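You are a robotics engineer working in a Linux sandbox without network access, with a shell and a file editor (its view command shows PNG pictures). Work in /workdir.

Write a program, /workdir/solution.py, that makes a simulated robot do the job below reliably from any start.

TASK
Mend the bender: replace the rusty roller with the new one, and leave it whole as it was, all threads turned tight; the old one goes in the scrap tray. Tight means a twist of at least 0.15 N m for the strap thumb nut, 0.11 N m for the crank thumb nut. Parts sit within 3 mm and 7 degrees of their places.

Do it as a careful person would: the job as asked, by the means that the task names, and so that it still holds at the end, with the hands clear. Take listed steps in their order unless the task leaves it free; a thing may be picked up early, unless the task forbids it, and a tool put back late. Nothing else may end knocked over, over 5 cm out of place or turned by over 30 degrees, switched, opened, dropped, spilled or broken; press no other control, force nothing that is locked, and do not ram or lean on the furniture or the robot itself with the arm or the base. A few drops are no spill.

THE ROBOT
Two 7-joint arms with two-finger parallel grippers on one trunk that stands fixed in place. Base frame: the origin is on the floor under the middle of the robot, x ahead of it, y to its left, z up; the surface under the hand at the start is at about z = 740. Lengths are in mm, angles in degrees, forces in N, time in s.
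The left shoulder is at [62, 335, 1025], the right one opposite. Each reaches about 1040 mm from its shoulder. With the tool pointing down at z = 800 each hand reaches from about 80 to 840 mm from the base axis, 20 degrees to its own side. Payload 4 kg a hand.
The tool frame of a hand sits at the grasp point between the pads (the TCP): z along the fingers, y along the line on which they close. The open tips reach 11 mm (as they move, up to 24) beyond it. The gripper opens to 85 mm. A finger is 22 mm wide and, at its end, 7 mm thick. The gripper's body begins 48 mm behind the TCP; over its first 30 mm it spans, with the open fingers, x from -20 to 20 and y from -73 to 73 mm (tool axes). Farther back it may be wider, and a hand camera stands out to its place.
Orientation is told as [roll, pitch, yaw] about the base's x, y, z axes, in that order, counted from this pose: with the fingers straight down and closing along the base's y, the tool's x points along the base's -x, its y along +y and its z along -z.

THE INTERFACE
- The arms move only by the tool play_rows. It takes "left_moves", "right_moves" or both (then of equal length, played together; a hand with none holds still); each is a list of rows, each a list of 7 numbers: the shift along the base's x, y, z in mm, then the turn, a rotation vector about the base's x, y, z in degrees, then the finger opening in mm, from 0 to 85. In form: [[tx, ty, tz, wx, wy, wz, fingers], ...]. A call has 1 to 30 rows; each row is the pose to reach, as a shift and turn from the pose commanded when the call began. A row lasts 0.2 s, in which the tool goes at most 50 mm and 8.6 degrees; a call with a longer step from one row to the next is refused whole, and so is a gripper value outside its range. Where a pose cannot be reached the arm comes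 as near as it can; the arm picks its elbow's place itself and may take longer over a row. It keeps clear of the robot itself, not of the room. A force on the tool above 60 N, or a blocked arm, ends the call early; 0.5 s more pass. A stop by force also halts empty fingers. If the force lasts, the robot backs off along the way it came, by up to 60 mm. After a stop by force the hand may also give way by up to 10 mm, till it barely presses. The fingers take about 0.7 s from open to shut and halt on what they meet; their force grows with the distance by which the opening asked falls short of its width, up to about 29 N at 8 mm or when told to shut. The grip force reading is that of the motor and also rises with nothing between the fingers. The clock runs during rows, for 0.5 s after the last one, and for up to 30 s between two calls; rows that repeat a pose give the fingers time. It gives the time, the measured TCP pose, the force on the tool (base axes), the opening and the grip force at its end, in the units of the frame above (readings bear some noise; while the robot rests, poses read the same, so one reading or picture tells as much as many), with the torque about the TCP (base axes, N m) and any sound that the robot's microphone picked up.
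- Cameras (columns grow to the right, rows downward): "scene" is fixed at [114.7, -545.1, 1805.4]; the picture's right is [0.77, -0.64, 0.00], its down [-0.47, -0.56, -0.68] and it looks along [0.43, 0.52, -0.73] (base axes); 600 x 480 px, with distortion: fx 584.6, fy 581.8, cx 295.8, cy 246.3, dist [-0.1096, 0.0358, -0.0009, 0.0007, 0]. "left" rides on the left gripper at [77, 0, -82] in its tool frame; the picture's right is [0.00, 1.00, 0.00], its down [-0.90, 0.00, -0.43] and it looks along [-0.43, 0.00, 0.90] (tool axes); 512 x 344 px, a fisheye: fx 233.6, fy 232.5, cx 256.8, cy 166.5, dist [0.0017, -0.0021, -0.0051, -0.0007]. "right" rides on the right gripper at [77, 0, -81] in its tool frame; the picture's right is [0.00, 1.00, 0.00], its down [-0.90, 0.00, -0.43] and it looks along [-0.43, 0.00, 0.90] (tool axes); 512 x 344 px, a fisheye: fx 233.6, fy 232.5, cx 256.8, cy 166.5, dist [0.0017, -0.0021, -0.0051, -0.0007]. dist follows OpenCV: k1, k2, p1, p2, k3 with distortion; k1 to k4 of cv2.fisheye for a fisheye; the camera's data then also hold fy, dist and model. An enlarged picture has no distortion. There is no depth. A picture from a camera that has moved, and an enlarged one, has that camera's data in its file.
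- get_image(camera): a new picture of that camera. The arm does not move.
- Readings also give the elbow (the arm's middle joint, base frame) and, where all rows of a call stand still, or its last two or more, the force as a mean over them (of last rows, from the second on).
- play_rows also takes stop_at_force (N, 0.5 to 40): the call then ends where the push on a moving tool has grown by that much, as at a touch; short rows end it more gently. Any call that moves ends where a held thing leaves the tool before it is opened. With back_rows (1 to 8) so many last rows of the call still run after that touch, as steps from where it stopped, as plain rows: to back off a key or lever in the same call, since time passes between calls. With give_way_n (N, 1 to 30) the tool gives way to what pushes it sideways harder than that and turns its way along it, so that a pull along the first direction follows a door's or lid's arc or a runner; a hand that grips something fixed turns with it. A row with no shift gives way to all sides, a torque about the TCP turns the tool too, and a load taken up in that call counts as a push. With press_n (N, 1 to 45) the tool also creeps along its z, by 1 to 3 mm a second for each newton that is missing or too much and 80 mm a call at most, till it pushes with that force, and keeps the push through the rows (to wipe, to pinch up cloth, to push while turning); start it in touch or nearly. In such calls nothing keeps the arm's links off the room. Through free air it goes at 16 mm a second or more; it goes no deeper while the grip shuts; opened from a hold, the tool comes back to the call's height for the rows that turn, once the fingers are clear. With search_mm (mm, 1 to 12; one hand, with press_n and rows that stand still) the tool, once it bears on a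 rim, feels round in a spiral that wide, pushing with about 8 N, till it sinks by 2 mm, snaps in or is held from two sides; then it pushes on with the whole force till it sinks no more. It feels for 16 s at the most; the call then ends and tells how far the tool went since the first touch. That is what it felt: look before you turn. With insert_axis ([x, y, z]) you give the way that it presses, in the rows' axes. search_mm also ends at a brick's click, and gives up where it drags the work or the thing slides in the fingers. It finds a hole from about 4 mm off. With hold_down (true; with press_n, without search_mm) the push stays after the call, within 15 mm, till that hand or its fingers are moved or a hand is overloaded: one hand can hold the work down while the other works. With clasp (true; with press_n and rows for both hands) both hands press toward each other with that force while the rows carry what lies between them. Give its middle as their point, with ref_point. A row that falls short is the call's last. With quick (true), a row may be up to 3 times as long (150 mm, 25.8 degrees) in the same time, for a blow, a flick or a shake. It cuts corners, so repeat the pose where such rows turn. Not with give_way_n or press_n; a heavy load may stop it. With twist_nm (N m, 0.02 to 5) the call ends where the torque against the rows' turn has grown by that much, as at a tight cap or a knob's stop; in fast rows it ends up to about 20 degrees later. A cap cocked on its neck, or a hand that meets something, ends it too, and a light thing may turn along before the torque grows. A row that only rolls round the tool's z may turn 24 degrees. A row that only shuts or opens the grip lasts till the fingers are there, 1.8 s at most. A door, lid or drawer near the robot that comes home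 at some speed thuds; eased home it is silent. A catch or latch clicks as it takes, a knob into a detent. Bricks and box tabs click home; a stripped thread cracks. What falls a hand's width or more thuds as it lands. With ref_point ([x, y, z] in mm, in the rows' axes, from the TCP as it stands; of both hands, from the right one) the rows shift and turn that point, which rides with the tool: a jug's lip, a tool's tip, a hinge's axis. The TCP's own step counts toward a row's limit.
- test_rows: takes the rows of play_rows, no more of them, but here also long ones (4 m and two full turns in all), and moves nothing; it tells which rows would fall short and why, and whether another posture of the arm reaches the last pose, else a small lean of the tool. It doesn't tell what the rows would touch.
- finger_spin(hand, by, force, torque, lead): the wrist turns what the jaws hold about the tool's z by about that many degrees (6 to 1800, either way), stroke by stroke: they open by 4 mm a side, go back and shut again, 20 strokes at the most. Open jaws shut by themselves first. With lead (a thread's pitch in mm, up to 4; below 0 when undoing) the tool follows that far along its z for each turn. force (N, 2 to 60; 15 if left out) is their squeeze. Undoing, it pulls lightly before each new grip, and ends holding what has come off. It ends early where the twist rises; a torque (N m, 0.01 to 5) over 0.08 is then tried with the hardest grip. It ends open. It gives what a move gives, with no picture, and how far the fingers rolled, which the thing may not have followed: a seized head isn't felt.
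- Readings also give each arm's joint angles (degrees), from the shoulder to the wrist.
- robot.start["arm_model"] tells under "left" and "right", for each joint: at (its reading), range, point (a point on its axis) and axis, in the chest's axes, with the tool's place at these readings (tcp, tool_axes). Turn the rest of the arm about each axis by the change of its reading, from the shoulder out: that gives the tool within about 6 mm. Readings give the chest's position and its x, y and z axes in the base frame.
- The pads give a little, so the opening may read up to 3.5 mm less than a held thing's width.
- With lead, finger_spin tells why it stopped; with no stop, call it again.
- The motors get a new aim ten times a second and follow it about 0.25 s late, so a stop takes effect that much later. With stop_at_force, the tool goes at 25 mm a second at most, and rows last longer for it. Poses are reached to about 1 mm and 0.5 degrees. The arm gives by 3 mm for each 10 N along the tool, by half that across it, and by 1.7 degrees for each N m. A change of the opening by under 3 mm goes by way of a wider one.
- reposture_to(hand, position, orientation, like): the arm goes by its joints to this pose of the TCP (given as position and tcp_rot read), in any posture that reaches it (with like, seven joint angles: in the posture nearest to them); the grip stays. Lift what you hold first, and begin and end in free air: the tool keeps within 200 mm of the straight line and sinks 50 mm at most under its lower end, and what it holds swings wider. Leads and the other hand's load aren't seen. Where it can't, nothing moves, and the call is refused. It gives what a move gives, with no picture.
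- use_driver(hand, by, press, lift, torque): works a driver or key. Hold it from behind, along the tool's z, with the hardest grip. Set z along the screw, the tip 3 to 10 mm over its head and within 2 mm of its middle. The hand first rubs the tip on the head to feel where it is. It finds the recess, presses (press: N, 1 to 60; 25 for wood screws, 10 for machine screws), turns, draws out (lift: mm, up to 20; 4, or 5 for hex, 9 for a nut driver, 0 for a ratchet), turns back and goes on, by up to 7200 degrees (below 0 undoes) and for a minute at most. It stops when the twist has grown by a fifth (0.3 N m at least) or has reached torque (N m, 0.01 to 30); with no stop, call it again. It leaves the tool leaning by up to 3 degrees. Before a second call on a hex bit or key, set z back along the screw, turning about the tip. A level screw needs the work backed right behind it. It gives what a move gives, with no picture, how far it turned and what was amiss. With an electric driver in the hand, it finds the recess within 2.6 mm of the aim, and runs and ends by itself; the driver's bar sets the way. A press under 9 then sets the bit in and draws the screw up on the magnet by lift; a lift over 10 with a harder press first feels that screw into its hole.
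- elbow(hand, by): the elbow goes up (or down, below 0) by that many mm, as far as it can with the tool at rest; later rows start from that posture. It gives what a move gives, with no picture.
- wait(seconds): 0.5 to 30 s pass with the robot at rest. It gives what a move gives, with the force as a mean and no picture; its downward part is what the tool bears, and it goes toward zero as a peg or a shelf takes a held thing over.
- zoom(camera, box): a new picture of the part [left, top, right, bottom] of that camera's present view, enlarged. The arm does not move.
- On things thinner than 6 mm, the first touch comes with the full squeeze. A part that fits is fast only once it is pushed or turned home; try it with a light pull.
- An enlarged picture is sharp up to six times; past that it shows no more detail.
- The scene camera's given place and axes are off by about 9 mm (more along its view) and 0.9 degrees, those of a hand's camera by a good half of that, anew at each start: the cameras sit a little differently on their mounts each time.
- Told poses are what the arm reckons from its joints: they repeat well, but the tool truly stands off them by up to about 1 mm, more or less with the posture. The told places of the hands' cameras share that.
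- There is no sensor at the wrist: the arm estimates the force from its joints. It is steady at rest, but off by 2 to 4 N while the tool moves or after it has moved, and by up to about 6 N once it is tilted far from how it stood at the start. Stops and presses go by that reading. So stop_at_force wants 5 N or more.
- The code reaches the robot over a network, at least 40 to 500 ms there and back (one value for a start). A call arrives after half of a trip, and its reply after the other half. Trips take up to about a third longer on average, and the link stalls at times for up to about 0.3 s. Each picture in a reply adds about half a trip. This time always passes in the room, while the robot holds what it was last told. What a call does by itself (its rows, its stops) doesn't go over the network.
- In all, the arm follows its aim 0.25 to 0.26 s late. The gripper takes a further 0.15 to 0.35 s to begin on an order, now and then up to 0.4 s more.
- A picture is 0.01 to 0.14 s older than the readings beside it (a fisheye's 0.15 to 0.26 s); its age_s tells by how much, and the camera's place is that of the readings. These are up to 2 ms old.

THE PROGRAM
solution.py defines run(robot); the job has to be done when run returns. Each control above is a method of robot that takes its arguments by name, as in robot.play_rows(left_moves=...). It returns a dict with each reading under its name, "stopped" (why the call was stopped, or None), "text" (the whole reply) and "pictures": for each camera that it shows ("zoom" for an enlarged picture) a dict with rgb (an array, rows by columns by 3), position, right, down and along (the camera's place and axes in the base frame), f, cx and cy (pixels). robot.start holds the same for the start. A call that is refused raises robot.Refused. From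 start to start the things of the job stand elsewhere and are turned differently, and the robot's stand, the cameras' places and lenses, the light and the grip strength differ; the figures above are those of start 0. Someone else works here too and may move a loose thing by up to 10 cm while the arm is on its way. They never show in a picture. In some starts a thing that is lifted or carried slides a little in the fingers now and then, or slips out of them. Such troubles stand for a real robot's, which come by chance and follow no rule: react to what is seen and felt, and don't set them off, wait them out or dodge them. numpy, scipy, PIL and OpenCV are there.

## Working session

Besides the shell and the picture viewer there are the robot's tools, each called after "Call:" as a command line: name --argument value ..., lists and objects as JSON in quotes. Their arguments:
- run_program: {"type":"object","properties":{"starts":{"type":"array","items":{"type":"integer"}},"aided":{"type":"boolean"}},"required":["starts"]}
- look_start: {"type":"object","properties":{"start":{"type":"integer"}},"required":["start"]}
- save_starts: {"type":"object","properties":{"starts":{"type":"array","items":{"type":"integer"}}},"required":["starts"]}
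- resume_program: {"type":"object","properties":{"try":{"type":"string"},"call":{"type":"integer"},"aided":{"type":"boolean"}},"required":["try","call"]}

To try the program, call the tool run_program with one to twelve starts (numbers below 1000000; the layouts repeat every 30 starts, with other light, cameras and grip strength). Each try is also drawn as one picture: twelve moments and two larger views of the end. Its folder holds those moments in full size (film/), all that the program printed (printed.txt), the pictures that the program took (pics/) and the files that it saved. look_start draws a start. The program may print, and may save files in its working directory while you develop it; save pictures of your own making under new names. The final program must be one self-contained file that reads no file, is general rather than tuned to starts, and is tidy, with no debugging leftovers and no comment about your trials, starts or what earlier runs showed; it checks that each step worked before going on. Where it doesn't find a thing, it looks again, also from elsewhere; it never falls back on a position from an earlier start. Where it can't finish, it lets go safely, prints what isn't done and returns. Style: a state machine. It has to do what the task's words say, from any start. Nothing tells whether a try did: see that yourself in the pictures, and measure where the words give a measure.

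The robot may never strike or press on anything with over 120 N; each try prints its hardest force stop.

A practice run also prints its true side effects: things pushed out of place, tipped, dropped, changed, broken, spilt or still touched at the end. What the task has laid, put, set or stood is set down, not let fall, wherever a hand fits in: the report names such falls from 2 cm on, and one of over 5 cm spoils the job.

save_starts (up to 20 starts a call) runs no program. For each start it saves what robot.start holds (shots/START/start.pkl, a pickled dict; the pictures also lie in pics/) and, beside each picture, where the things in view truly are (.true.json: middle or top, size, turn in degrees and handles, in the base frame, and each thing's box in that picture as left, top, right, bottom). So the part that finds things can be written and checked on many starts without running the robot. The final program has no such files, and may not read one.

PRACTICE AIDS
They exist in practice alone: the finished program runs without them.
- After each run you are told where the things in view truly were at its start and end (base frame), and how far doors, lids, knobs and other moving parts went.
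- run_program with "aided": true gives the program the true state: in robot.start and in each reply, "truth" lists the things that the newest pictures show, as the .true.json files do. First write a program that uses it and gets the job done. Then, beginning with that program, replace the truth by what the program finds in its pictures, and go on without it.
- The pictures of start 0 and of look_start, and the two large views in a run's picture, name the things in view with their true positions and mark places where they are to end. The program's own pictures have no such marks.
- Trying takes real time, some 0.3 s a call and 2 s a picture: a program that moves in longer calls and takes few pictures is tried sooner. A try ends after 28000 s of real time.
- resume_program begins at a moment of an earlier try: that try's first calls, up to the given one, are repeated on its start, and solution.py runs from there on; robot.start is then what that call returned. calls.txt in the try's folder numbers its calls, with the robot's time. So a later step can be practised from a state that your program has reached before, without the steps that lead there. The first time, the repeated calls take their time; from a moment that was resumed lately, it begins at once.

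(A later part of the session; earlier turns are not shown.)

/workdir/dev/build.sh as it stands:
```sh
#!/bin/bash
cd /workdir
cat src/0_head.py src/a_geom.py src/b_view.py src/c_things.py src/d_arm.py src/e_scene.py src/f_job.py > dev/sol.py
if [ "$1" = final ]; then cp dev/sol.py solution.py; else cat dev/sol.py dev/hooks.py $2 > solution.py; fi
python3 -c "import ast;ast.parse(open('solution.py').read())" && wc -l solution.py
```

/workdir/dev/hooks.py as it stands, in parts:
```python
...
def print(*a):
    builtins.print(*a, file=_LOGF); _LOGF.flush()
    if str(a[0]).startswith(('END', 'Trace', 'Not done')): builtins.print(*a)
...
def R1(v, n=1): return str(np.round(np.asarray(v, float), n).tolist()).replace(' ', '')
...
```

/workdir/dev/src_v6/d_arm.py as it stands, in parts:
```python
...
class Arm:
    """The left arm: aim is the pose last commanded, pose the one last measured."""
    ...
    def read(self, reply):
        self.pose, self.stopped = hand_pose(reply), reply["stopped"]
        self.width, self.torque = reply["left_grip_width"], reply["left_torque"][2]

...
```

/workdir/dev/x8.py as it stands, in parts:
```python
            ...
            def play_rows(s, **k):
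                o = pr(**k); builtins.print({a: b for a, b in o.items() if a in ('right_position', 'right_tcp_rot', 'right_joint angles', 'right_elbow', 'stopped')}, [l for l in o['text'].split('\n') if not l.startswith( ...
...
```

```bash
cd /workdir && cat src/e_scene.py
```

```text
# ---------------------------------------------------------------- the bench

FRONT, BACK, WALL = 210, 100, 385   # from the spindle to the bench's front edge, the things behind, the left wall
SLOPE = 0.65                        # how far the things behind lean back for each mm of height
LOOKOUTS = (-40, 30), (-20, 200), (-20, -170), (-130, 150), (-130, -120)
TUMBLES = np.random.default_rng(0).normal(size=(8000, 6)) * (7, 7, 9, 12, 12, 8)

Fit = collections.namedtuple("Fit", "merit share pose met")


class Scene:
    """What is known of the things on the bench, the looking that finds it out, and the ways among them."""

    def __init__(self, arm):
        self.arm = arm
        self.bender, self.tray = Thing("bender", FRAME, ON_BENDER), Thing("scrap tray", TRAY)
        self.old = Thing("rusty roller", RUSTY_ROLLER, ON_BENDER, shift(z=32), 110)
        self.new = Thing("new roller", BRASS_ROLLER, LOOSE, shift(z=32), 110)
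        self.crank = Thing("crank", CRANK, ON_BENDER, shift(z=84) @ turn("z", 180), 110)
        self.strap = Thing("top strap", STRAP, ON_BENDER, shift(z=54) @ turn("z", 90), 110)
        self.upper = [
            self.strap,
            Thing("right strap thumb nut", BLACK_NUT, ON_BENDER, shift(0, -58, 62), 72, pitch=1.0, tight=0.15),
            Thing("left strap thumb nut", BLACK_NUT, ON_BENDER, shift(0, 58, 62), 72, pitch=1.0, tight=0.15),
            self.crank,
            Thing("crank thumb nut", RED_NUT, ON_BENDER, shift(z=98), 110, pitch=1.25, tight=0.11)]
        self.parts = [self.old, self.new, *self.upper]
        self.things = [self.bender, self.tray, *self.parts]
        self.held, self.grip = None, np.eye(4)
        self.overview = self.earlier = None
        self.failures = []

    def seat(self, part):
        return self.bender.pose @ part.seat

    def set_bender(self, pose):
        self.bender.pose = pose
        for part in (self.old, *self.upper):
            part.pose = self.seat(part)

    def is_open(self):
        """Whether the taking apart is over."""
        return self.old.where != ON_BENDER

    def standing(self, but=None):
        return [t for t in self.things if t.pose is not None and t.where != LOST and t not in (but, self.held)]

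    def others(self, but=None):
        return [(t.shape.solids, t.pose) for t in self.standing(but)]

    def cloud(self, but=None):
        return np.vstack([apply(t.pose, t.shape.points) for t in self.standing(but)])

    # ---- ways

    def effort(self, hand, opening, cloud):
        """How awkward a pose of the hand is; infinite where it is out of reach or touches something."""
        arm, (x, y) = self.arm, self.bender.pose[:2, 3]
        roll, bend, twist, elbow = arm.posture(hand)
        elbow += max(-twist, -twist / 2) + max(roll, 0)     # the arm swings it aside to spare the wrist
        if not (abs(roll) < 70 and 12 < bend < 105 and elbow < y + WALL - 125
                and all(-90 < angle < 215 - 0.8 * tilt_of(hand) for angle in (twist, arm.twist(hand)))):
            return math.inf
        body, local = apply(hand, corners(HAND_BODY)), apply(np.linalg.inv(hand), cloud)
        behind = max(x + BACK, hand[0, 3] + 30) + SLOPE * (body[:, 2] - BENCH) - body[:, 0]
        gap = min(behind.min(), (y + WALL - body[:, 1]).min(), (body[:, 2] - BENCH).min(),
                  *(box.distance(local) for box in finger_boxes(opening) + HAND_BODY))
        if gap < 1.0:
            return math.inf
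        failed = sum(apart(hand, T) < 50 and np.linalg.norm(row(hand, T, 0)[3:]) < 25 for T in self.failures)
        return max(twist, -2.5 * twist) / 150 + abs(roll) / 40 + tilt_of(hand) / 8 + 25 / gap + 2 * failed

    def easiest(self, hands, opening, but=None):
        """The least awkward of the hand's poses, with its effort."""
        cloud = self.cloud(but)
        return least((self.effort(hand, opening, cloud), hand) for hand in hands)

    def travel(self, target, opening=None):
        """Goes to target, no higher on the way than the hand and its load need to clear all things."""
        arm, cloud = self.arm, self.cloud()
        arm.aim = arm.pose
        boxes = finger_boxes(arm.width if self.held else max(arm.width, opening or 0)) + HAND_BODY
        if self.held:
            load = apply(self.grip, self.held.shape.points)
            boxes.append(Box(load.min(0), load.max(0)))

        def clear_height(T):
            T = raised(T, max(0, BENCH + 58 - apply(T, corners(boxes))[:, 2].min()))
            while any(box.distance(apply(np.linalg.inv(T), cloud)) < 10 for box in boxes):
                T = raised(T, 4)
            return T[2, 3]

        way = [arm.pose, *arm.path(arm.pose, target, step=22)]
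        heights = maximum_filter1d([clear_height(T) for T in way], 3)
        way = [raised(T, height - T[2, 3]) for T, height in zip(way, heights)]
        if opening is not None and not np.allclose(way[0], arm.pose):
            arm.go(way[0])
        arm.go(*way, target, opening=opening, step=25 if self.held else 45)
        if np.abs(row(target, arm.pose, 0)).max() > 6:
            raise Trouble("the arm fell short")

    def holds(self, part, way=np.eye(4)):
        """Ways to grip a part where it lies, or once it is drawn along a way: (effort, hand)."""
        shape, pose = part.shape, way @ part.pose
        contacts, fallen = [pose @ contact for contact in shape.contacts], tilt_of(pose) > 10
        contacts = [T for T in contacts if abs(T[2, 1]) < 0.5] or contacts
        leans = (0, 10, 20, 30, -15) + (40, LEAN[1], -25, LEAN[0]) * fallen
        for contact, lean in itertools.product(contacts if fallen else contacts[:1], leans):
            room = contact[2, 3] - shape.lowest(pose) - 1.3
            sin, cos = abs(math.sin(math.radians(lean))), math.cos(math.radians(lean))
            corner = np.clip((room - 2.5 * cos) / (sin + 1e-6), 5, 11)
            depth = min(shape.depth, (room - corner * sin) / cos)
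            back = turn("y", lean) @ shift(np.sign(lean) * (corner - 11), 0, TIP - depth)
            for yaws in gripping_sides(shape, contact):
                effort, hand = self.easiest([shift(*contact[:3, 3]) @ turn("z", yaw) @ back for yaw in yaws],
                                            shape.width + PLAY, but=part)
                if effort < math.inf and depth > 0:
                    yield effort + (11 - corner) / 3, hand

    def dragging(self, part):
        """The hand's pose with its shut fingers on a part's top, and the way along which to draw the part.

        That is the roomiest of the ways that end where the part can be gripped, or else the roomiest of all.
        """
        points, others = apply(part.pose, part.shape.points), cKDTree(self.cloud(part))
        top = shift(*points[points[:, 2] > points[:, 2].max() - 2].mean(0))
        hands = [self.arm.facing(top, twist, lean) @ shift(z=TIP) for twist, lean in grid(range(0, 180, 30), (0, 15))]
        effort, hand = self.easiest(hands, 0, but=part)
        if effort == math.inf:
            raise Trouble(f"the hand cannot get at the {part.name}")
        edge = points[:, 0].min() - (self.bender.pose[0, 3] - FRONT) - 20

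        def gaps(way):
            return [min(25, edge + k * way[0], others.query(points + k * way)[0].min()) for k in (0.15, 0.4, 0.7, 1)]

        ways = [far * turn("z", yaw)[:3, 0] for far in (25, 40, 55) for yaw in range(0, 360, 15)]
        ways.sort(key=lambda way: -sum(gaps(way)))
        needed = min(3, gaps(np.zeros(3))[0] - 0.5)
        freeing = (way for way in ways if min(gaps(way)) > needed and any(self.holds(part, shift(*0.8 * way))))
        return hand, shift(*next(freeing, ways[0]))

    def hands_for(self, shape, pose, grip, twists=range(-60, 181, 30)):
        """The poses of the hand that bring a shape, held in grip, to pose or to one that looks the same."""
        hand = pose @ np.linalg.inv(grip)
        if shape.period:
            angles = np.arange(0, 360, shape.period)
        else:
            angles = np.array(twists) - self.arm.twist(hand)
        return [moved(pose, [0, 0, 0, 0, 0, angle]) @ np.linalg.inv(grip) for angle in angles]

    def seating(self, part, grip):
        """The hand's pose that puts a part on its seat, or a nut on the start of its thread: (effort, hand)."""
        seat = raised(self.seat(part), TURNS * part.pitch)
        if part is self.crank:
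            seat = seat @ turn("z", CRANK_DRAG)
        if tilt_of(grip) > (9 if part.pitch else 36):
            return math.inf, None
        if part.pitch:
            return 0.0, self.hands_for(part.shape, seat, grip, [TWIST[1]])[0]
        hands = [seat @ np.linalg.inv(grip)] if part.shape.period else self.hands_for(part.shape, seat, grip)
        hands = [hand for hand in hands if self.arm.posture(raised(hand, part.entry + 22))[0] < math.inf]
        return self.easiest(hands, part.shape.width + PLAY, but=part)

    def scrapping(self, grip):
        """The hand's pose that sets the rusty roller down in the tray: (effort, hand)."""
        shape, toward = self.old.shape, self.arm.shoulder[:2] - self.tray.pose[:2, 3]
        rest, options = righted(shape, grip, LEAN if tilt_of(grip) < 36 else (0, 0)), []
        for nearer in (0, 15):
            spot = shift(*(self.tray.pose[:2, 3] + nearer * toward / np.linalg.norm(toward)), BENCH + 4)
            effort, hand = self.easiest(self.hands_for(shape, spot @ rest, grip), 30, but=self.old)
            options.append((effort + nearer / 20, hand))
        return least(options)

    def bare_spot(self, shape, grip, leans, taken):
        """The hand's pose that sets a shape down near the bender, away from the points taken: (effort, hand)."""
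        x, y = self.bender.pose[:2, 3]
        things, options = cKDTree(taken[:, :2]), []
        clutter = np.linalg.norm(self.overview.edge_field(4.0), axis=2)
        rest, leaning = righted(shape, grip, leans), tilt_of(grip) > 25
        yaws = range(0, 360, 30) if leaning else {0: [0], 180: [0, 90], 360: [180, 210, 240]}[shape.period]
        for dx, dy, yaw in grid(range(-165, 61, 15), range(-240, 271, 15), yaws):
            pose = shift(x + dx, y + dy, BENCH) @ turn("z", yaw) @ rest
            points = apply(pose, shape.points)
            room = things.query(points[::3, :2])[0].min()
            border = min(points[:, 0].min() - x + FRONT, x + BACK - points[:, 0].max(),
                         y + WALL - 60 - points[:, 1].max())
            if room > 16 and border > 22 and not self.over_tray(pose):
                busy = sample(clutter, self.overview.project(apply(pose, shape.outside))).mean()
                cost = math.hypot(dx, dy) / 70 + (50 + 50 * leaning) / (room - 12) + 70 / (border - 12) + 5 * busy
                options.append((cost + max(0, x - 70 - points[:, 0].min()) / 25, pose))
        best = math.inf, None
        for cost, pose in sorted(options, key=lambda option: option[0]):
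            if cost + 1.5 + tilt_of(rest @ np.linalg.inv(grip)) / 8 < best[0]:
                hands = [pose @ np.linalg.inv(grip)] if leaning else self.hands_for(shape, pose, grip, (0, 45, 90, 180))
                effort, hand = self.easiest(hands, shape.width + PLAY)
                if tilt_of(rest) > 25 and effort < math.inf:
                    effort += self.regrip_cost(hand, shape)
                best = least([best, (cost + effort, hand)])
        return best

    def regrip_cost(self, hand, shape):
        """What it costs where the hand cannot lean the other way over a part, as it must to raise the part further."""
        tips, lean = hand @ shift(z=-TIP), lean_of(hand)
        others = [tips @ turn("y", sum(LEAN) - 2 * lean), moved(tips, [0, 0, 0, 0, 0, 180])]
        return 8 * (self.easiest([T @ shift(z=TIP + 3) for T in others], shape.width + PLAY)[0] == math.inf)

    def parking(self, leans):
        """Where the hand sets its load down, leaving room for the long strap while that is yet to come off."""
        taken = self.cloud()
        if self.strap.where == ON_BENDER and not self.is_open():
            grip = shift(z=STRAP.depth - TIP) @ np.linalg.inv(STRAP.contacts[0])
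            effort, hand = self.bare_spot(STRAP, grip, leans, taken)
            if effort < math.inf:
                taken = np.vstack([taken, apply(hand @ grip, STRAP.points)])
        return self.bare_spot(self.held.shape, self.grip, leans, taken)

    def over_tray(self, pose):
        tray = self.tray.pose
        return tray is not None and np.abs(apply(np.linalg.inv(tray), pose[:3, 3])[:2]).max() < 50

    def over_pin(self, part, pose):
        return part.seat is not None and apart(pose, self.seat(part)) < 12

    def is_astray(self, part):
        """Whether a loose part lies otherwise than upright on the bare bench."""
        T = part.pose
        return part.where == LOOSE and (tilt_of(T) > 10 or T[2, 3] > BENCH + 8 or self.over_tray(T))

    def ground(self, places, but=None):
        """The points of the bench at these places, or of the flat things on it."""
        spots = np.c_[places, np.full(len(places), BENCH)]
        flats = (self.tray, [TRAY_FLOOR]), (self.bender, FRAME_STEPS), (self.strap, STRAP.solids[:1])
        for thing, solids in flats:
            if thing in self.standing(but) and tilt_of(thing.pose) < 5:
                local = apply(np.linalg.inv(thing.pose), spots) * (1, 1, 0)
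                for solid in solids:
                    spots[solid.hides(local, np.array([0, 0, 1e6])), 2] = thing.pose[2, 3] + solid.fill(99)[:, 2].max()
        return spots

    # ---- looking

    def view(self, thing=None, pose=None, margin=10):
        """A picture from where the hand is: all of it, or an enlargement of a thing at pose."""
        arm = self.arm
        in_hand = [(finger_boxes(arm.width, 1.0), arm.pose)]
        if self.held:
            in_hand.append((self.held.shape.solids, arm.pose @ self.grip))
        if thing is None:
            return View(arm.picture(), arm.pose, arm.mount, in_hand)
        points = apply(pose, thing.shape.points)
        return View(arm.picture(np.vstack([points + margin * way for way in (*np.eye(3), *-np.eye(3))])),
                    arm.pose, arm.mount, in_hand)

    def look_from(self, x, y):
        """Takes the overview from high above a place."""
        arm, place = self.arm, shift(x, y, BENCH + 325)
        while np.linalg.norm(apply(arm.facing(place, lean=12), (0, 0, WRIST)) - arm.shoulder) > REACH[1]:
            place = shift(x=-10) @ place
        hand, clear = arm.facing(place, lean=12), raised(arm.aim, max(0, BENCH + 230 - arm.pose[2, 3]))
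        arm.go(clear, hand if self.overview else clear)
        arm.straighten(hand)
        arm.go(opening=85)
        self.earlier, self.overview = self.overview, self.view()

    def refine(self, thing, guess, views, half, rise=0):
        """A thing's pose within half of guess and up to rise above it, with the share of its outline that is met."""
        shape, others = thing.shape, self.others(thing)
        turns, droop = bool(shape.period) or abs(guess[2, 2]) < 0.9, 2 * (shape is CRANK and len(views) > 1)
        motions = grid(span(half, 1.5), span(half, 1.5), np.arange(rise + 1), [0], [0], span(12 * turns, 2.5))
        marks = sum(rate_poses(view, shape.solids, guess, motions, 2.0, others) for view in views)
        start = moved(guess, motions[marks.argmax()])
        return fit_pose(views, shape.solids, start, [half / 3, half / 3, 4 * bool(rise), droop, droop, 4 * turns],
                        np.maximum(FINE, shape.slack), others)

    def has_room(self, thing, pose):
        """Whether a pose of a thing is not merely the outline of another one."""
        return np.median(cKDTree(self.cloud(thing)).query(apply(pose, thing.shape.points))[0]) > 3.6

    def note(self, thing, pose, met):
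        """Takes a pose that fits the pictures for a thing's own; tells whether it did."""
        found = met > good_fit(pose) and self.has_room(thing, pose)
        if found and thing is self.strap:
            if pose[:3, 0] @ thing.pose[:3, 0] < 0:     # its ends look alike
                pose = pose @ turn("z", 180)
            thing.shape = STRAP_ON_EDGE if abs(pose[2, 1]) > 0.85 else STRAP
        if found:
            thing.pose = pose
        return found

    def above_back(self, hand):
        """The open hand, raised as far as it must be to clear whatever leans behind the bender."""
        x, _, z = apply(hand, corners(finger_boxes(85) + HAND_BODY)).T
        return raised(hand, max(0, *((x - self.bender.pose[0, 3] - BACK) / SLOPE + BENCH - z)))

    def go_and_view(self, thing, pose, twists, stand, margin):
        """A picture around pose from the easiest of some sides, with the hand at stand; None if out of reach."""
        middle = shift(*thing.shape.middle(pose))
        effort, hand = self.easiest([self.above_back(self.arm.facing(middle, twist, lean) @ stand)
                                     for twist in twists for lean in (0, 12, 25, -12)], 85)
        if effort == math.inf:
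            return None
        self.travel(hand)
        return self.view(thing, pose, margin)

    def look_closely(self, thing):
        """Looks whether a thing is about where it was, and notes just where."""
        view = self.go_and_view(thing, thing.pose, (0, 45, 90), shift(37, 0, 138), 14)
        return bool(view) and self.note(thing, *self.refine(thing, thing.pose, [view], 15))

    def crank_turn(self):
        """How far the crank is turned from its seat, as seen from over its arm, where the arm's sides do not show."""
        seat = self.seat(self.crank)
        self.travel(raised(seat, 158) @ shift(67))
        pose, met = self.refine(self.crank, seat, [self.view(self.crank, seat, 14)], 1.5, rise=1)
        if met < GOOD_FIT - 0.15:
            raise Trouble("the crank could not be made out")
        return wrap(yaw_of(pose) - yaw_of(seat))

    def best_pose(self, thing, views, rests, spots):
        """The pose of a thing, turned anyhow in one of the rests on one of the spots, that fits the views best.

        Where none fits well, the thing may lie propped up, near one of them. Gives the pose with the share
        of its outline that is met.
        """
        shape, others, place = thing.shape, self.others(thing), shift(*np.median(spots, 0))
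        offsets, starts, fits = np.c_[spots - place[:3, 3], 0 * spots], [], []

        def rate(T, motions, reach):
            return sum(rate_poses(view, shape.solids, T, motions, reach) for view in views)

        def fit(T, sigma, handicap):
            pose, met = fit_pose(views, shape.solids, T, sigma, np.maximum((3,) + FINE, shape.slack), others)
            share = met + 0.15 * np.mean([colour_mark(view, shape, pose[None]) for view in views])
            return Fit(shown(views, shape, pose, others) * (share - handicap), share, pose, met)

        def best():
            return max([Fit(0.0, 0.0, place, 0.0), *fits], key=lambda fit: fit.merit)

        for rest in rests:
            poses = shape.turned(rest)
            marks = np.array([rate(place @ T, offsets, 3.0 if shape.period else 2.0) for T in poses])
            for _ in range(5):
                which, where = np.unravel_index(marks.argmax(), marks.shape)
                marks[which, np.linalg.norm(spots - spots[where], axis=1) < 7] = -np.inf
                starts.append(shift(*spots[where]) @ poses[which])
        for T in [T for T in starts if self.has_room(thing, T)]:
            turns = bool(shape.period) or abs(T[2, 2]) < 0.99
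            motions = level_motions(4.5, 1.5, span(8 * turns, 2))
            T = moved(T, motions[rate(T, motions, 1.5).argmax()])
            fits += [fit(T, [2, 2, 0, 0, 0, 4 * turns], 0.45), fit(T, [3, 3, 3, 6, 6, 6 * turns], 0.57)]
        if len(views) > 1 and best().met < SURE_FIT:
            for _, _, T, _ in sorted(fits[1::2], key=lambda fit: -fit.share)[:5]:
                for spread, reach in ((1, 4.0), (0.5, 2.5), (0.25, 1.5)):
                    T = moved(T, spread * TUMBLES[rate(T, spread * TUMBLES, reach).argmax()])
                propped = fit(T, [3, 3, 3, 6, 6, 6], 0.57)
                if propped.met > SURE_FIT and shape.lowest(propped.pose) > BENCH - 4:
                    fits.append(propped)
        return best().pose, best().met

    def make_out(self, thing, guess, rests, spots):
        """Looks at guess from two sides, whether a thing lies there in one of the rests on one of the spots.

        More is asked of a single view, of a fit without the thing's colour, and of the strap with its plain edges.
        """
        views = [self.go_and_view(thing, guess, twists, shift(z=135), 25) for twists in ((-30, 0, 30), (110, 170))]
        views = [view for view in views if view]
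        if not views:
            return False
        shape, (pose, met) = thing.shape, self.best_pose(thing, views, rests, spots)
        hidden = shown(views, shape, pose, self.others(thing)) < 0.4 * shown(views, shape, pose)
        colourless = max(colour_mark(view, shape, pose[None])[0] for view in views) < 0.25
        doubt = 0.25 * (len(views) < 2) + 0.1 * colourless + 0.1 * (thing is self.strap)
        return not hidden and self.note(thing, pose, met - doubt)

    def find_on_pin(self, part):
        seat, period = self.seat(part), part.shape.period
        spots = seat[:3, 3] + grid(span(6, 2), span(6, 2), np.arange(0, part.pin - part.seat[2, 3] + 2, 2))
        if not self.make_out(part, raised(seat, 10), [np.eye(4)], spots):
            return False
        askew = period and abs(wrap(yaw_of(part.pose) - yaw_of(seat), period)) > 10
        part.where = JAMMED if not part.pitch and (askew or part.pose[2, 3] > seat[2, 3] + 3) else ON_BENDER
        return True

    def find_near(self, thing, guess):
        shape = thing.shape
        spots = self.ground(shape.middle(guess)[:2] + grid(span(24, 2), span(24, 2)), thing)
        if not self.make_out(thing, raised(guess, np.median(spots[:, 2]) - shape.lowest(guess)), shape.rests, spots):
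            return False
        thing.where, thing.checked = LOOSE, False
        return True

    def seems_there(self, thing):
        """Whether the overview shows a thing about where it was."""
        if thing.pose is None:
            return False
        motions = level_motions(6, 2)
        edges = rate_poses(self.overview, thing.shape.solids, thing.pose, motions, 3.0, self.others(thing))
        pose = moved(thing.pose, motions[edges.argmax()])
        return edges.max() * colour_mark(self.overview, thing.shape, pose[None])[0] > 0.2

    def is_unmoved(self, thing):
        return thing.pose is not None and not thing.doubted and self.look_closely(thing)

    def guesses(self, thing):
        """Poses worth a close look for a thing: where the bench has changed, where it was, what the lookouts show."""
        x, y = self.bender.pose[:2, 3]
        spots = self.ground(grid(x + np.arange(8 - FRONT, 280, 3), y + np.arange(-420, WALL, 3)), thing)
        if thing.pose is not None:
            for colour in (thing.shape.colour, -thing.shape.colour):
                changed = changed_spots(self.overview, self.earlier, spots, colour)
                changed = changed[np.argsort(np.linalg.norm(changed - thing.pose[:3, 3], axis=1))[:2000]]
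                if len(changed):
                    yield self.best_pose(thing, [self.overview], thing.shape.rests, changed)[0]
                yield thing.pose
        spots = spots[cKDTree(self.cloud(thing)).query(spots + (0, 0, 10))[0] > 8][::3]
        for dx, dy in LOOKOUTS:
            self.look_from(x + dx, y + dy)
            found = likely_poses(self.overview, thing.shape, spots, self.others(thing))
            yield from [pose for mark, pose in found if mark > 0.15][:3]

    def search(self, thing):
        """Finds a thing anew; tells whether it did."""
        if thing.pose is not None and self.over_pin(thing, thing.pose) and self.find_on_pin(thing):
            return True
        tried = []
        for guess in self.guesses(thing):
            middle = thing.shape.middle(guess)[:2]
            if all(np.linalg.norm(middle - other) > 15 for other in tried):
                if self.find_near(thing, guess):
                    return True
                tried.append(middle)
        return thing.seat is not None and self.find_on_pin(thing)

    def measure_grip(self):
        """Looks how the load now lies in the fingers; tells whether it could be made out."""
        arm, shape = self.arm, self.held.shape
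        points = apply(arm.pose @ self.grip, shape.points)
        picture = arm.picture(np.vstack([points + (0, 0, 5), points - (0, 0, 5)]))
        view = View(picture, np.eye(4), arm.mount, [(finger_boxes(arm.width, 1.0), np.eye(4))])
        ray = (self.grip @ shape.contacts[0])[:3, 3] - view.eye
        ray = ray * (1, 0, 1) / np.linalg.norm(ray)
        slides = grid(span(9, 0.6), span(10, 2))
        grip, met = fit_pose([view], shape.solids, self.grip, [1.5, 0.5, 0, 0, 0, 0.5], FINE[1:])
        fits = [(met + 0.06, grip)]
        for depth in (0, -2.5, 2.5, -5, 5, 8):
            motions = np.c_[depth * ray + slides[:, :1] * np.cross(ray, (0, 1, 0)), slides[:, 1:] * (0, 1, 0)]
            marks = rate_poses(view, shape.solids, self.grip, motions, 1.0) - 0.012 * np.abs(slides[:, 1])
            grip, met = fit_pose([view], shape.solids, moved(self.grip, motions[marks.argmax()]),
                                 [3, 0.5, 3, 0.5, 4 if shape.period else 1, 0.5], FINE[1:])
            fits.append((met - 0.005 * np.linalg.norm(row(self.grip, grip, 0)), grip))
        met, grip = max(fits, key=lambda fit: fit[0])
        if met > GOOD_FIT:
            self.grip = grip
        return met > GOOD_FIT


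def least(options):
    """The easiest of some options (effort, hand); the effort is infinite where there is none."""
    return min(options, key=lambda option: option[0], default=(math.inf, None))


def gripping_sides(shape, contact):
    """The hand's yaws for closing on a contact, in groups within which the part lies alike in the fingers."""
    if shape.period:
        return [[heading(contact[:, 1]) + side] for side in (-90, 90)]
    if abs(contact[2, 2]) > 0.99:
        return [range(0, 360, 15)]
    return [[heading(contact[:, 2]) + side] for side in (0, 180)]


def between_pads(shape, grip):
    """A part's pose in the hand once the pads have pushed it to their middle and square to them."""
    contact = max(shape.contacts, key=lambda c: abs((grip @ c)[1, 1]))
    T = grip @ contact
    pitch, flip = math.degrees(math.atan2(T[0, 2], T[2, 2])), 180 * (shape.period > 0 and T[1, 1] < 0)
    return shift(T[0, 3], 0, T[2, 3]) @ turn("y", pitch) @ turn("z", flip) @ np.linalg.inv(contact)


def righted(shape, grip, leans=LEAN):
    """How a part that is held in grip comes down on the origin, as near to upright as the hand can lean."""
    hand = shape.landing @ np.linalg.inv(grip)
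    pose = shape.grounded(hand @ turn("y", np.clip(lean_of(hand), *leans) - lean_of(hand)) @ grip)
    tips = apply(pose @ np.linalg.inv(grip), corners(finger_boxes(shape.width)))[:, 2].min()
    return raised(pose, max(0, -tips))
```

```bash
cd /workdir && cat src/0_head.py src/d_arm.py; sed -n 140,190p runs/035_start27/log.txt | cut -c1-200; ls runs/035_start27 runs/035_start27/film
```

```text
"""Mends the bender: takes it apart, swaps the rusty roller for the new one and builds it up again.

The left arm does the work. Its camera finds things by laying the outlines of simple models on the
pictures' edges. Poses are 4x4 matrices in the base frame; lengths are in mm, angles in degrees.
A hand's pose has its origin at the TCP, z up along the tool, y along the closing line and the camera at -x.
"""
import collections
import functools
import itertools
import math

import cv2
import numpy as np
from scipy.ndimage import maximum_filter1d
from scipy.spatial import cKDTree
from scipy.spatial.transform import Rotation

BENCH = 740.0       # height of the bench
TIP = 23.8          # how far the nearly shut fingers reach beyond the TCP
PLAY = 13           # how much wider than a part the fingers open to go round it
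WRIST = 309.5       # from the TCP back to the wrist
UPPER_ARM, FOREARM = 420, 316
REACH = 265, 722    # usable distance of the wrist from the shoulder
LEAN = -35, 50      # how far the hand can lean near the bench; above 0 the camera is lifted
TWIST = -70, 180    # a stroke's ends, as the hand's yaw from its natural one
ROLL_STEP = 11      # turn of a stroke in one row; a faster one would swing the elbow out to the wall
TURNS = 6           # turns of a thumb nut from the thread's start to its seat
CRANK_DRAG = 5      # how far the tightening nut turns the crank along
SKIN = 0.25         # depth within a solid from which it hides a point
EDGE = 0.025        # contrast of a faint edge
DARK = 25           # brightness below which a picture is mostly grain


# ---------------------------------------------------------------- the arm

class Trouble(Exception):
    """A step did not work out."""


def hand_pose(reply, side="left"):
    pose = shift(*reply[side + "_position"])
    pose[:3, :3] = Rotation.from_euler("xyz", reply[side + "_tcp_rot"], degrees=True).as_matrix()
    return pose


def shoulder_of(robot, side):
    start = robot.start
    return start["chest position"] + np.dot(start["arm_model"][side]["point"][1], start["chest axes"])


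def row(start, end, opening):
    return [*map(float, end[:3, 3] - start[:3, 3]), *map(float, rotvec(end @ np.linalg.inv(start))), float(opening)]


class Arm:
    """The left arm: aim is the pose last commanded, pose the one last measured."""

    def __init__(self, robot):
        self.robot, start = robot, robot.start
        self.shoulder = shoulder_of(robot, "left")
        self.opening = 85.0
        self.read(start)
        self.aim = self.pose
        self.lens = start["pictures"]["left"]
        self.mount = np.linalg.inv(self.pose) @ told_camera(self.lens)

    def read(self, reply):
        self.pose, self.stopped = hand_pose(reply), reply["stopped"]
        self.width, self.torque = reply["left_grip_width"], reply["left_torque"][2]

    def natural_yaw(self, T):
        """The yaw at which the last joint is at its middle: the camera is on the far side."""
        return 180 + heading(T[:3, 3] - self.shoulder)

    def twist(self, T):
        return wrap(yaw_of(T) - self.natural_yaw(T) - 65) + 65

    def posture(self, hand):
        """With the elbow upright: the forearm's roll, the wrist's bend, the last joint's twist and the elbow's y."""
        wrist = apply(hand, (0, 0, WRIST)) - self.shoulder
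        far, swing = np.linalg.norm(wrist), heading(wrist)
        if not REACH[0] < far < REACH[1]:
            return (math.inf,) * 4
        dip = math.acos((FOREARM ** 2 + far ** 2 - UPPER_ARM ** 2) / (2 * FOREARM * far)) - math.asin(wrist[2] / far)
        R = (turn("z", 180 + swing) @ turn("y", 90 - math.degrees(dip))).T @ hand
        elbow = self.shoulder[1] + wrist[1] - FOREARM * math.cos(dip) * math.sin(math.radians(swing))
        return heading(-R[:, 2]), tilt_of(R), wrap(heading((R[2, 0], -R[2, 1])) - 65) + 65, elbow

    def facing(self, T, twist=0.0, lean=0.0):
        """The hand at T's place; a lean above 0 lifts the camera."""
        return shift(*T[:3, 3]) @ turn("z", self.natural_yaw(T) + twist) @ turn("y", lean)

    def path(self, start, end, step=45.0):
        """Poses a row apart; the hand never turns through the last joint's stop."""
        ends = []
        for T in (start, end):
            yaw = self.natural_yaw(T) + self.twist(T)
            ends.append(np.r_[T[:3, 3], rotvec(T @ turn("z", -yaw)), yaw])
        change = ends[1] - ends[0]
        count = max(np.linalg.norm(change[:3]) / step, (np.linalg.norm(change[3:6]) + abs(change[6])) / 8)
        return [small_motion(q) @ turn("z", q[6]) for q in np.linspace(*ends, 2 + int(count))[1:]]

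    def send(self, rows, end, **options):
        self.read(self.robot.play_rows(left_moves=rows, **options))
        self.aim, self.opening = self.pose if self.stopped else end, rows[-1][6]
        if self.stopped and not options:
            raise Trouble(f"the arm was stopped ({self.stopped})")

    def play(self, poses, opening=None, **options):
        opening = self.opening if opening is None else opening
        for first in range(0, len(poses), 20):
            batch = poses[first:first + 20]
            self.send([row(self.aim, T, opening) for T in batch], batch[-1], **options)
            if self.stopped:
                break

    def go(self, *corners, opening=None, step=45.0):
        """Moves through free air and comes to rest."""
        poses = [self.aim]
        for corner in corners:
            if not np.allclose(corner, poses[-1], atol=1e-3):
                poses += self.path(poses[-1], corner, step)
        self.play(poses[1:] + poses[-1:], opening)

    def home_in(self, target):
        """Comes down on target in short steps that take out the arm's error without reversing its joints."""
        for height, gain in ((6, 1.0), (3, 0.7), (0, 0.6)):
            error = np.array(row(self.aim, self.pose, 0)[:6])
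            self.aim = moved(self.aim, gain * error)
            self.play(self.path(self.aim, raised(target, height)))

    def feel(self, target, force):
        """Moves slowly toward target till something resists; tells whether something did."""
        self.play(self.path(self.aim, target, step=5.0), stop_at_force=force)
        return bool(self.stopped)

    def feel_for_hole(self):
        self.send([[0.0] * 7] * 2, self.aim, press_n=8, search_mm=4, insert_axis=[0, 0, -1])
        self.aim = self.pose

    def set_fingers(self, opening):
        self.play([self.aim], opening)

    def roll(self, angle, rise=0.0, opening=None, **options):
        """Turns the upright hand about its own axis; the fingers go to opening first."""
        rows = [] if opening is None else [[0.0] * 6 + [float(opening)]]
        opening = self.opening if opening is None else opening
        shares = np.linspace(0, 1, 1 + math.ceil(abs(angle) / ROLL_STEP))[1:]
        rows += [[0.0, 0.0, float(rise * k), 0.0, 0.0, float(angle * k), float(opening)] for k in shares]
        self.send(rows, raised(self.aim, rise) @ turn("z", angle), **options)

    def straighten(self, target):
        """Goes to target with the elbow upright and the last joint at its middle, or else as the arm stands."""
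        like = [float(180 - self.natural_yaw(target)), 40, 0, 80, 0, 60, 0]
        angles = Rotation.from_matrix(target[:3, :3]).as_euler("xyz", degrees=True)
        try:
            self.read(self.robot.reposture_to(hand="left", position=target[:3, 3].tolist(),
                                              orientation=angles.tolist(), like=like))
        except self.robot.Refused:
            self.go(target)
        self.aim = self.pose
        if self.stopped:
            raise Trouble(f"the arm was stopped ({self.stopped})")

    def picture(self, points=None):
        """The camera's whole view, or an enlargement of the part of it that holds the points."""
        if points is None:
            return self.robot.get_image(camera="left")["pictures"]["left"]
        pixels = View(self.lens, self.pose, self.mount).project(points)
        size = np.array(self.lens["rgb"].shape[1::-1])
        half = np.clip(np.ptp(pixels, axis=0).max() / 2 + 14, 44, 150)
        middle = np.clip((pixels.min(0) + pixels.max(0)) / 2, half, size - half)
        box = [int(v) for v in (*(middle - half), *(middle + half))]
        return self.robot.zoom(camera="left", box=box)["pictures"]["zoom"]


def park_right_arm(robot):
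    """Swings the right hand out of the way, turning its last joint a little away from the stop."""
    start, end = hand_pose(robot.start, "right")[:3, 3], np.array([260, -600, 1100])
    way, axis = end - start, shoulder_of(robot, "right")
    yaw = heading(end - axis) - heading(start - axis) - math.copysign(20, robot.start["right_joint angles"][6])
    shares = np.linspace(0, 1, 29)[1:]
    robot.play_rows(right_moves=[[*map(float, way * k), 0, 0, float(yaw * k), 85] for k in shares])


    see#71 rusty roller met 0.78 at [407.2,74.4,761.2] yaw 60.7 tilt 105 err [-0.9,0.7,0.6] tilt 105
    grip lean -0 width 14.4 off [-0.1,-0.5,0.5,-0.1,-0.0,-0.3] wj [-0.0,31.0,-88.0,193.0] j [8.0,46.0,-35.0,109.0,42.0,38.0,51.0] e 295.8
1047s c367 lift rusty roller
1050s c368 scrap rusty roller
    see#72 scrap tray met 0.99 at [613.6,-110.4,740.0] yaw -6.0 tilt 0 err [-0.4,0.6,-0.8] dyaw 0.0 tilt 0
    see#73 scrap tray met 0.98 at [615.6,-110.6,740.0] yaw -5.9 tilt 0 err [1.6,0.4,-0.8] dyaw 0.1 tilt 0
    down lean -0 rest 105 off [-0.5,0.7,24.4,-0.0,0.0,-0.1] wj [-0.0,61.0,34.0,90.0] j [36.0,57.0,-13.0,56.0,12.0,67.0,-40.0] e 124.9
Mishap: the rusty roller did not come to rest.
1060s c375 get_clear rusty roller
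1067s c377 park rusty roller
    down lean -35 rest 70 off [-0.1,0.0,-0.4,0.3,-0.1,-0.2] wj [40.0,51.0,27.0,335.0] j [-13.0,42.0,-18.0,111.0,-25.0,48.0,-42.0] e 399.0
1078s c382 survey rusty roller
    search rusty roller
    make#74 x1 rusty roller met 0.67 at [408.6,202.1,761.2] tilt 105 err [-0.0,0.6,-2.4] tilt 90
    make#76 x2 rusty roller met 0.67 at [407.1,204.8,757.9] tilt 90 err [0.4,0.9,0.8] tilt 90
1097s c391 take rusty roller
    see#77 rusty roller met 0.74 at [406.7,204.0,757.9] yaw -120.2 tilt 90 err [-0.0,0.1,0.8] tilt 90
    see#78 rusty roller met 0.73 at [407.1,205.0,757.9] yaw -120.1 tilt 90 err [0.4,1.1,0.8] tilt 90
    grip lean -0 width 14.4 off [-0.3,-0.4,0.8,0.3,-0.2,0.1] wj [-0.0,24.0,87.0,226.0] j [29.0,35.0,3.0,122.0,-4.0,23.0,-82.0] e 218.9
1129s c400 lift rusty roller
1132s c401 scrap rusty roller
    see#79 scrap tray met 0.98 at [613.7,-111.3,740.0] yaw -6.3 tilt 0 err [-0.3,0.7,-0.8] dyaw -0.3 tilt 0
    see#80 scrap tray met 0.99 at [615.5,-111.6,740.0] yaw -6.3 tilt 0 err [1.5,0.4,-0.8] dyaw -0.3 tilt 0
    down lean 0 rest 90 off [0.0,0.8,25.9,-0.3,-0.1,-0.2] wj [-0.0,62.0,34.0,91.0] j [36.0,56.0,-13.0,57.0,12.0,68.0,-40.0] e 127.1
Mishap: the rusty roller did not come to rest.
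1143s c408 get_clear rusty roller
1149s c410 park rusty roller
    down lean -21 rest 69 off [-0.0,-0.3,0.2,0.1,-0.3,0.1] wj [-19.0,53.0,-33.0,137.0] j [26.0,44.0,-26.0,99.0,36.0,63.0,19.0] e 209.1
Mishap: the rusty roller did not come to rest.
1158s c414 get_clear rusty roller
1164s c416 park rusty roller
    down lean -21 rest 69 off [-0.3,-0.1,-0.4,0.1,0.1,-0.1] wj [52.0,25.0,66.0,234.0] j [16.0,34.0,-9.0,118.0,-35.0,25.0,-82.0] e 271.0
Mishap: the rusty roller did not come to rest.
1176s c421 get_clear rusty roller
1183s c423 park rusty roller
    down lean -21 rest 69 off [-0.6,-0.4,-0.4,-0.0,-0.0,0.1] wj [-12.0,78.0,-29.0,29.0] j [46.0,61.0,-27.0,59.0,33.0,86.0,17.0] e 73.1
Mishap: the rusty roller did not come to rest.
1196s c428 get_clear rusty roller
1202s c430 park rusty roller
    down lean -21 rest 69 off [0.6,-0.0,-0.4,-0.1,0.2,0.1] wj [36.0,37.0,53.0,229.0] j [13.0,37.0,-13.0,110.0,-22.0,38.0,-66.0] e 277.9
Mishap: the rusty roller did not come to rest.
1214s c435 get_clear rusty roller
1220s c437 park rusty roller
      ! 438 play_rows heard: thud; stopped in row 8 (left hand): the held thing left the tool; the commanded pose is now the measured one at [463.5, 164.5, 859.9]
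Mishap: the arm was stopped (stopped in row 8 (left hand): the held thing left the tool; the commanded pose is now the measured one).
1223s c438 get_clear rusty roller
1229s c441 give_up rusty roller
Not done: rusty roller, new roller, top strap, right strap thumb nut, left strap thumb nut, crank, crank thumb nut.
END t 1234.2 calls 443 mishaps 11 elbow (403.9, 'c381') leant 0 cpu 195
runs/035_start27:
calls.txt
film
film.png
log.pkl
log.txt
pics
printed.txt
solution.py

runs/035_start27/film:
00_0s.png
01_50s.png
02_78s.png
03_132s.png
04_205s.png
05_298s.png
06_375s.png
07_531s.png
08_739s.png
09_974s.png
10_1093s.png
11_1234s.png
```

```bash
cd /workdir && ls runs/035_start27/pics | tail -20; sed -n 370,440p runs/035_start27/calls.txt | cut -c1-150 | head -80; cat runs/035_start27/printed.txt | head
```

```text
412_zoom.json
412_zoom.png
420_zoom.json
420_zoom.png
422_zoom.json
422_zoom.png
437_left.json
437_left.png
440_zoom.json
440_zoom.png
442_zoom.json
442_zoom.png
444_zoom.json
444_zoom.png
446_zoom.json
446_zoom.png
454_zoom.json
454_zoom.png
456_zoom.json
456_zoom.png
370 1054.0 s zoom
371 1056.3 s play_rows
372 1056.5 s zoom
373 1057.9 s play_rows
374 1059.2 s play_rows
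375 1060.5 s play_rows
376 1065.3 s play_rows
377 1066.6 s play_rows
378 1072.0 s play_rows
379 1073.1 s play_rows
380 1075.3 s play_rows
381 1076.6 s play_rows
382 1077.8 s play_rows
383 1082.5 s play_rows
384 1083.5 s play_rows
385 1084.7 s reposture_to
386 1086.5 s play_rows
387 1086.7 s get_image
388 1093.0 s play_rows
389 1093.3 s zoom
390 1097.3 s play_rows
391 1097.5 s zoom
392 1117.7 s play_rows
393 1117.9 s zoom
394 1122.4 s play_rows
395 1122.7 s zoom
396 1123.8 s play_rows
397 1124.8 s play_rows
398 1125.8 s play_rows
399 1127.3 s play_rows
400 1128.8 s play_rows
401 1131.8 s play_rows
402 1136.3 s play_rows
403 1136.5 s zoom
404 1138.9 s play_rows
405 1139.1 s zoom
406 1140.5 s play_rows
407 1141.8 s play_rows
408 1143.2 s play_rows
409 1147.9 s play_rows
410 1149.2 s play_rows
411 1154.0 s play_rows
412 1155.1 s play_rows
413 1156.8 s play_rows
414 1157.8 s play_rows
415 1162.5 s play_rows
416 1163.8 s play_rows
417 1169.8 s play_rows
418 1172.7 s play_rows
419 1173.9 s play_rows
420 1175.6 s play_rows
421 1176.5 s play_rows
422 1181.3 s play_rows
423 1182.6 s play_rows
424 1188.7 s play_rows
425 1191.6 s play_rows
426 1192.8 s play_rows
427 1194.5 s play_rows
428 1195.5 s play_rows
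429 1200.2 s play_rows
430 1201.5 s play_rows
431 1207.6 s play_rows
432 1209.8 s play_rows
433 1210.9 s play_rows
434 1212.6 s play_rows
435 1213.6 s play_rows
436 1218.3 s play_rows
437 1219.7 s play_rows
438 1222.7 s play_rows
439 1224.1 s play_rows
440 1225.4 s play_rows
Not done: rusty roller, new roller, top strap, right strap thumb nut, left strap thumb nut, crank, crank thumb nut.
END t 1234.2 calls 443 mishaps 11 elbow (403.9, 'c381') leant 0 cpu 195
```

View /workdir/runs/035_start27/film.png

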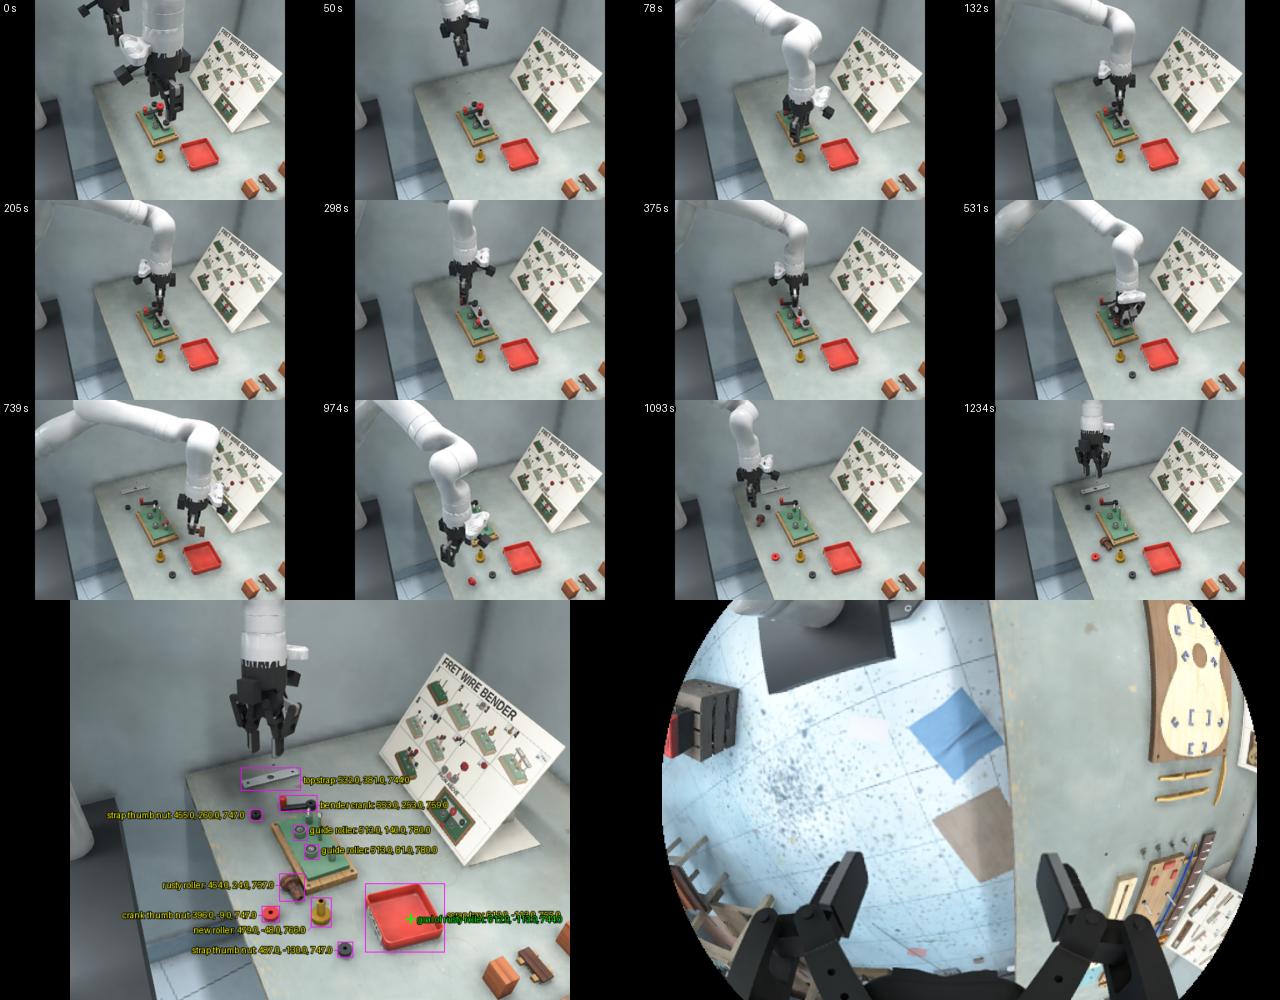

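```bash
cd /workdir && cat > dev/x9.py <<'EOF'
def run(robot):
    arm = Arm(robot); arm.opening = 0.0
    def tell(label):
        o = robot.get_image(camera='left')
        t = [(t['centre'], t['tilt'], t['yaw']) for t in o.get('truth', []) if 'rusty' in t['name'] and 'centre' in t]
        builtins.print(label, R1(arm.pose[:3, 3]), 'w', arm.width, t, arm.stopped and arm.stopped[:60])
    tell('start')
    robot.get_image(camera='scene')
    z0 = arm.pose[2, 3]
    for k in range(14):
        o = robot.play_rows(left_moves=[[0, 0, -2, 0, 0, 0, 0]] * 3); arm.read(o)
        tell(f"F {o['left_ft_force']}")
        if o['left_ft_force'][2] > 14: break
    robot.get_image(camera='scene')
EOF
dev/build.sh dev dev/x9.py
```

```text
1811 solution.py
```

Call:
resume_program --try "035_start27" --call 406 --aided true

```text
start 27: the program crashed; ended at 1141 s after 0 calls; force stops 0; side effects: fb worn is still touched; picture: runs/036_start27/film.png
truly, at the start (base frame, mm): guide roller middle [513.0, 140.0, 780.0], turned -90.0 degrees; guide roller middle [513.0, 80.0, 780.0], turned -90.0 degrees; new roller middle [479.0, -48.0, 766.0], turned 12.0 degrees; top strap middle [546.0, 110.0, 798.0], turned -90.0 degrees; bender crank middle [516.0, 110.0, 843.0], turned 180.0 degrees; strap thumb nut middle [546.0, 168.0, 809.0], turned -90.0 degrees; strap thumb nut middle [546.0, 52.0, 809.0], turned -90.0 degrees; crank thumb nut middle [546.0, 110.0, 846.0], turned -90.0 degrees; rusty roller middle [546.0, 110.0, 798.0], turned -90.0 degrees; tray top [613.0, -94.0, 744.0], turned -96.0 degrees; scrap tray middle [613.0, -94.0, 755.0], turned -96.0 degrees
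truly, at the end (base frame, mm): guide roller middle [513.0, 140.0, 780.0], turned -90.0 degrees; guide roller middle [513.0, 81.0, 780.0], turned -85.0 degrees; new roller middle [479.0, -48.0, 766.0], turned 12.0 degrees; top strap middle [532.0, 381.0, 744.0], turned 0.0 degrees; bender crank middle [553.0, 253.0, 759.0], turned 162.0 degrees; strap thumb nut middle [487.0, -130.0, 747.0], turned 137.0 degrees; strap thumb nut middle [455.0, 260.0, 747.0], turned -166.0 degrees; crank thumb nut middle [396.0, -9.0, 747.0], turned 128.0 degrees; rusty roller middle [551.0, -99.0, 780.0], turned -128.0 degrees; tray top [613.0, -112.0, 744.0], turned -97.0 degrees; scrap tray middle [613.0, -112.0, 755.0], turned -97.0 degrees; ukulele neck block middle [688.0, -290.0, 766.0], turned -90.0 degrees; bridge plate middle [768.0, -290.0, 751.0], turned -90.0 degrees; bridge plate rest middle [768.0, -290.0, 744.0], turned -90.0 degrees; ukulele end block middle [848.0, -290.0, 769.0], turned -90.0 degrees; leaflet middle [906.0, 151.0, 873.0], turned -94.0 degrees
Traceback (most recent call last):
  File "solution.py", line 1799, in run
    arm = Arm(robot); arm.opening = 0.0
  File "solution.py", line 606, in __init__
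    self.lens = start["pictures"]["left"]
                ~~~~~~~~~~~~~~~~~^^^^^^^^
KeyError: 'left'
```

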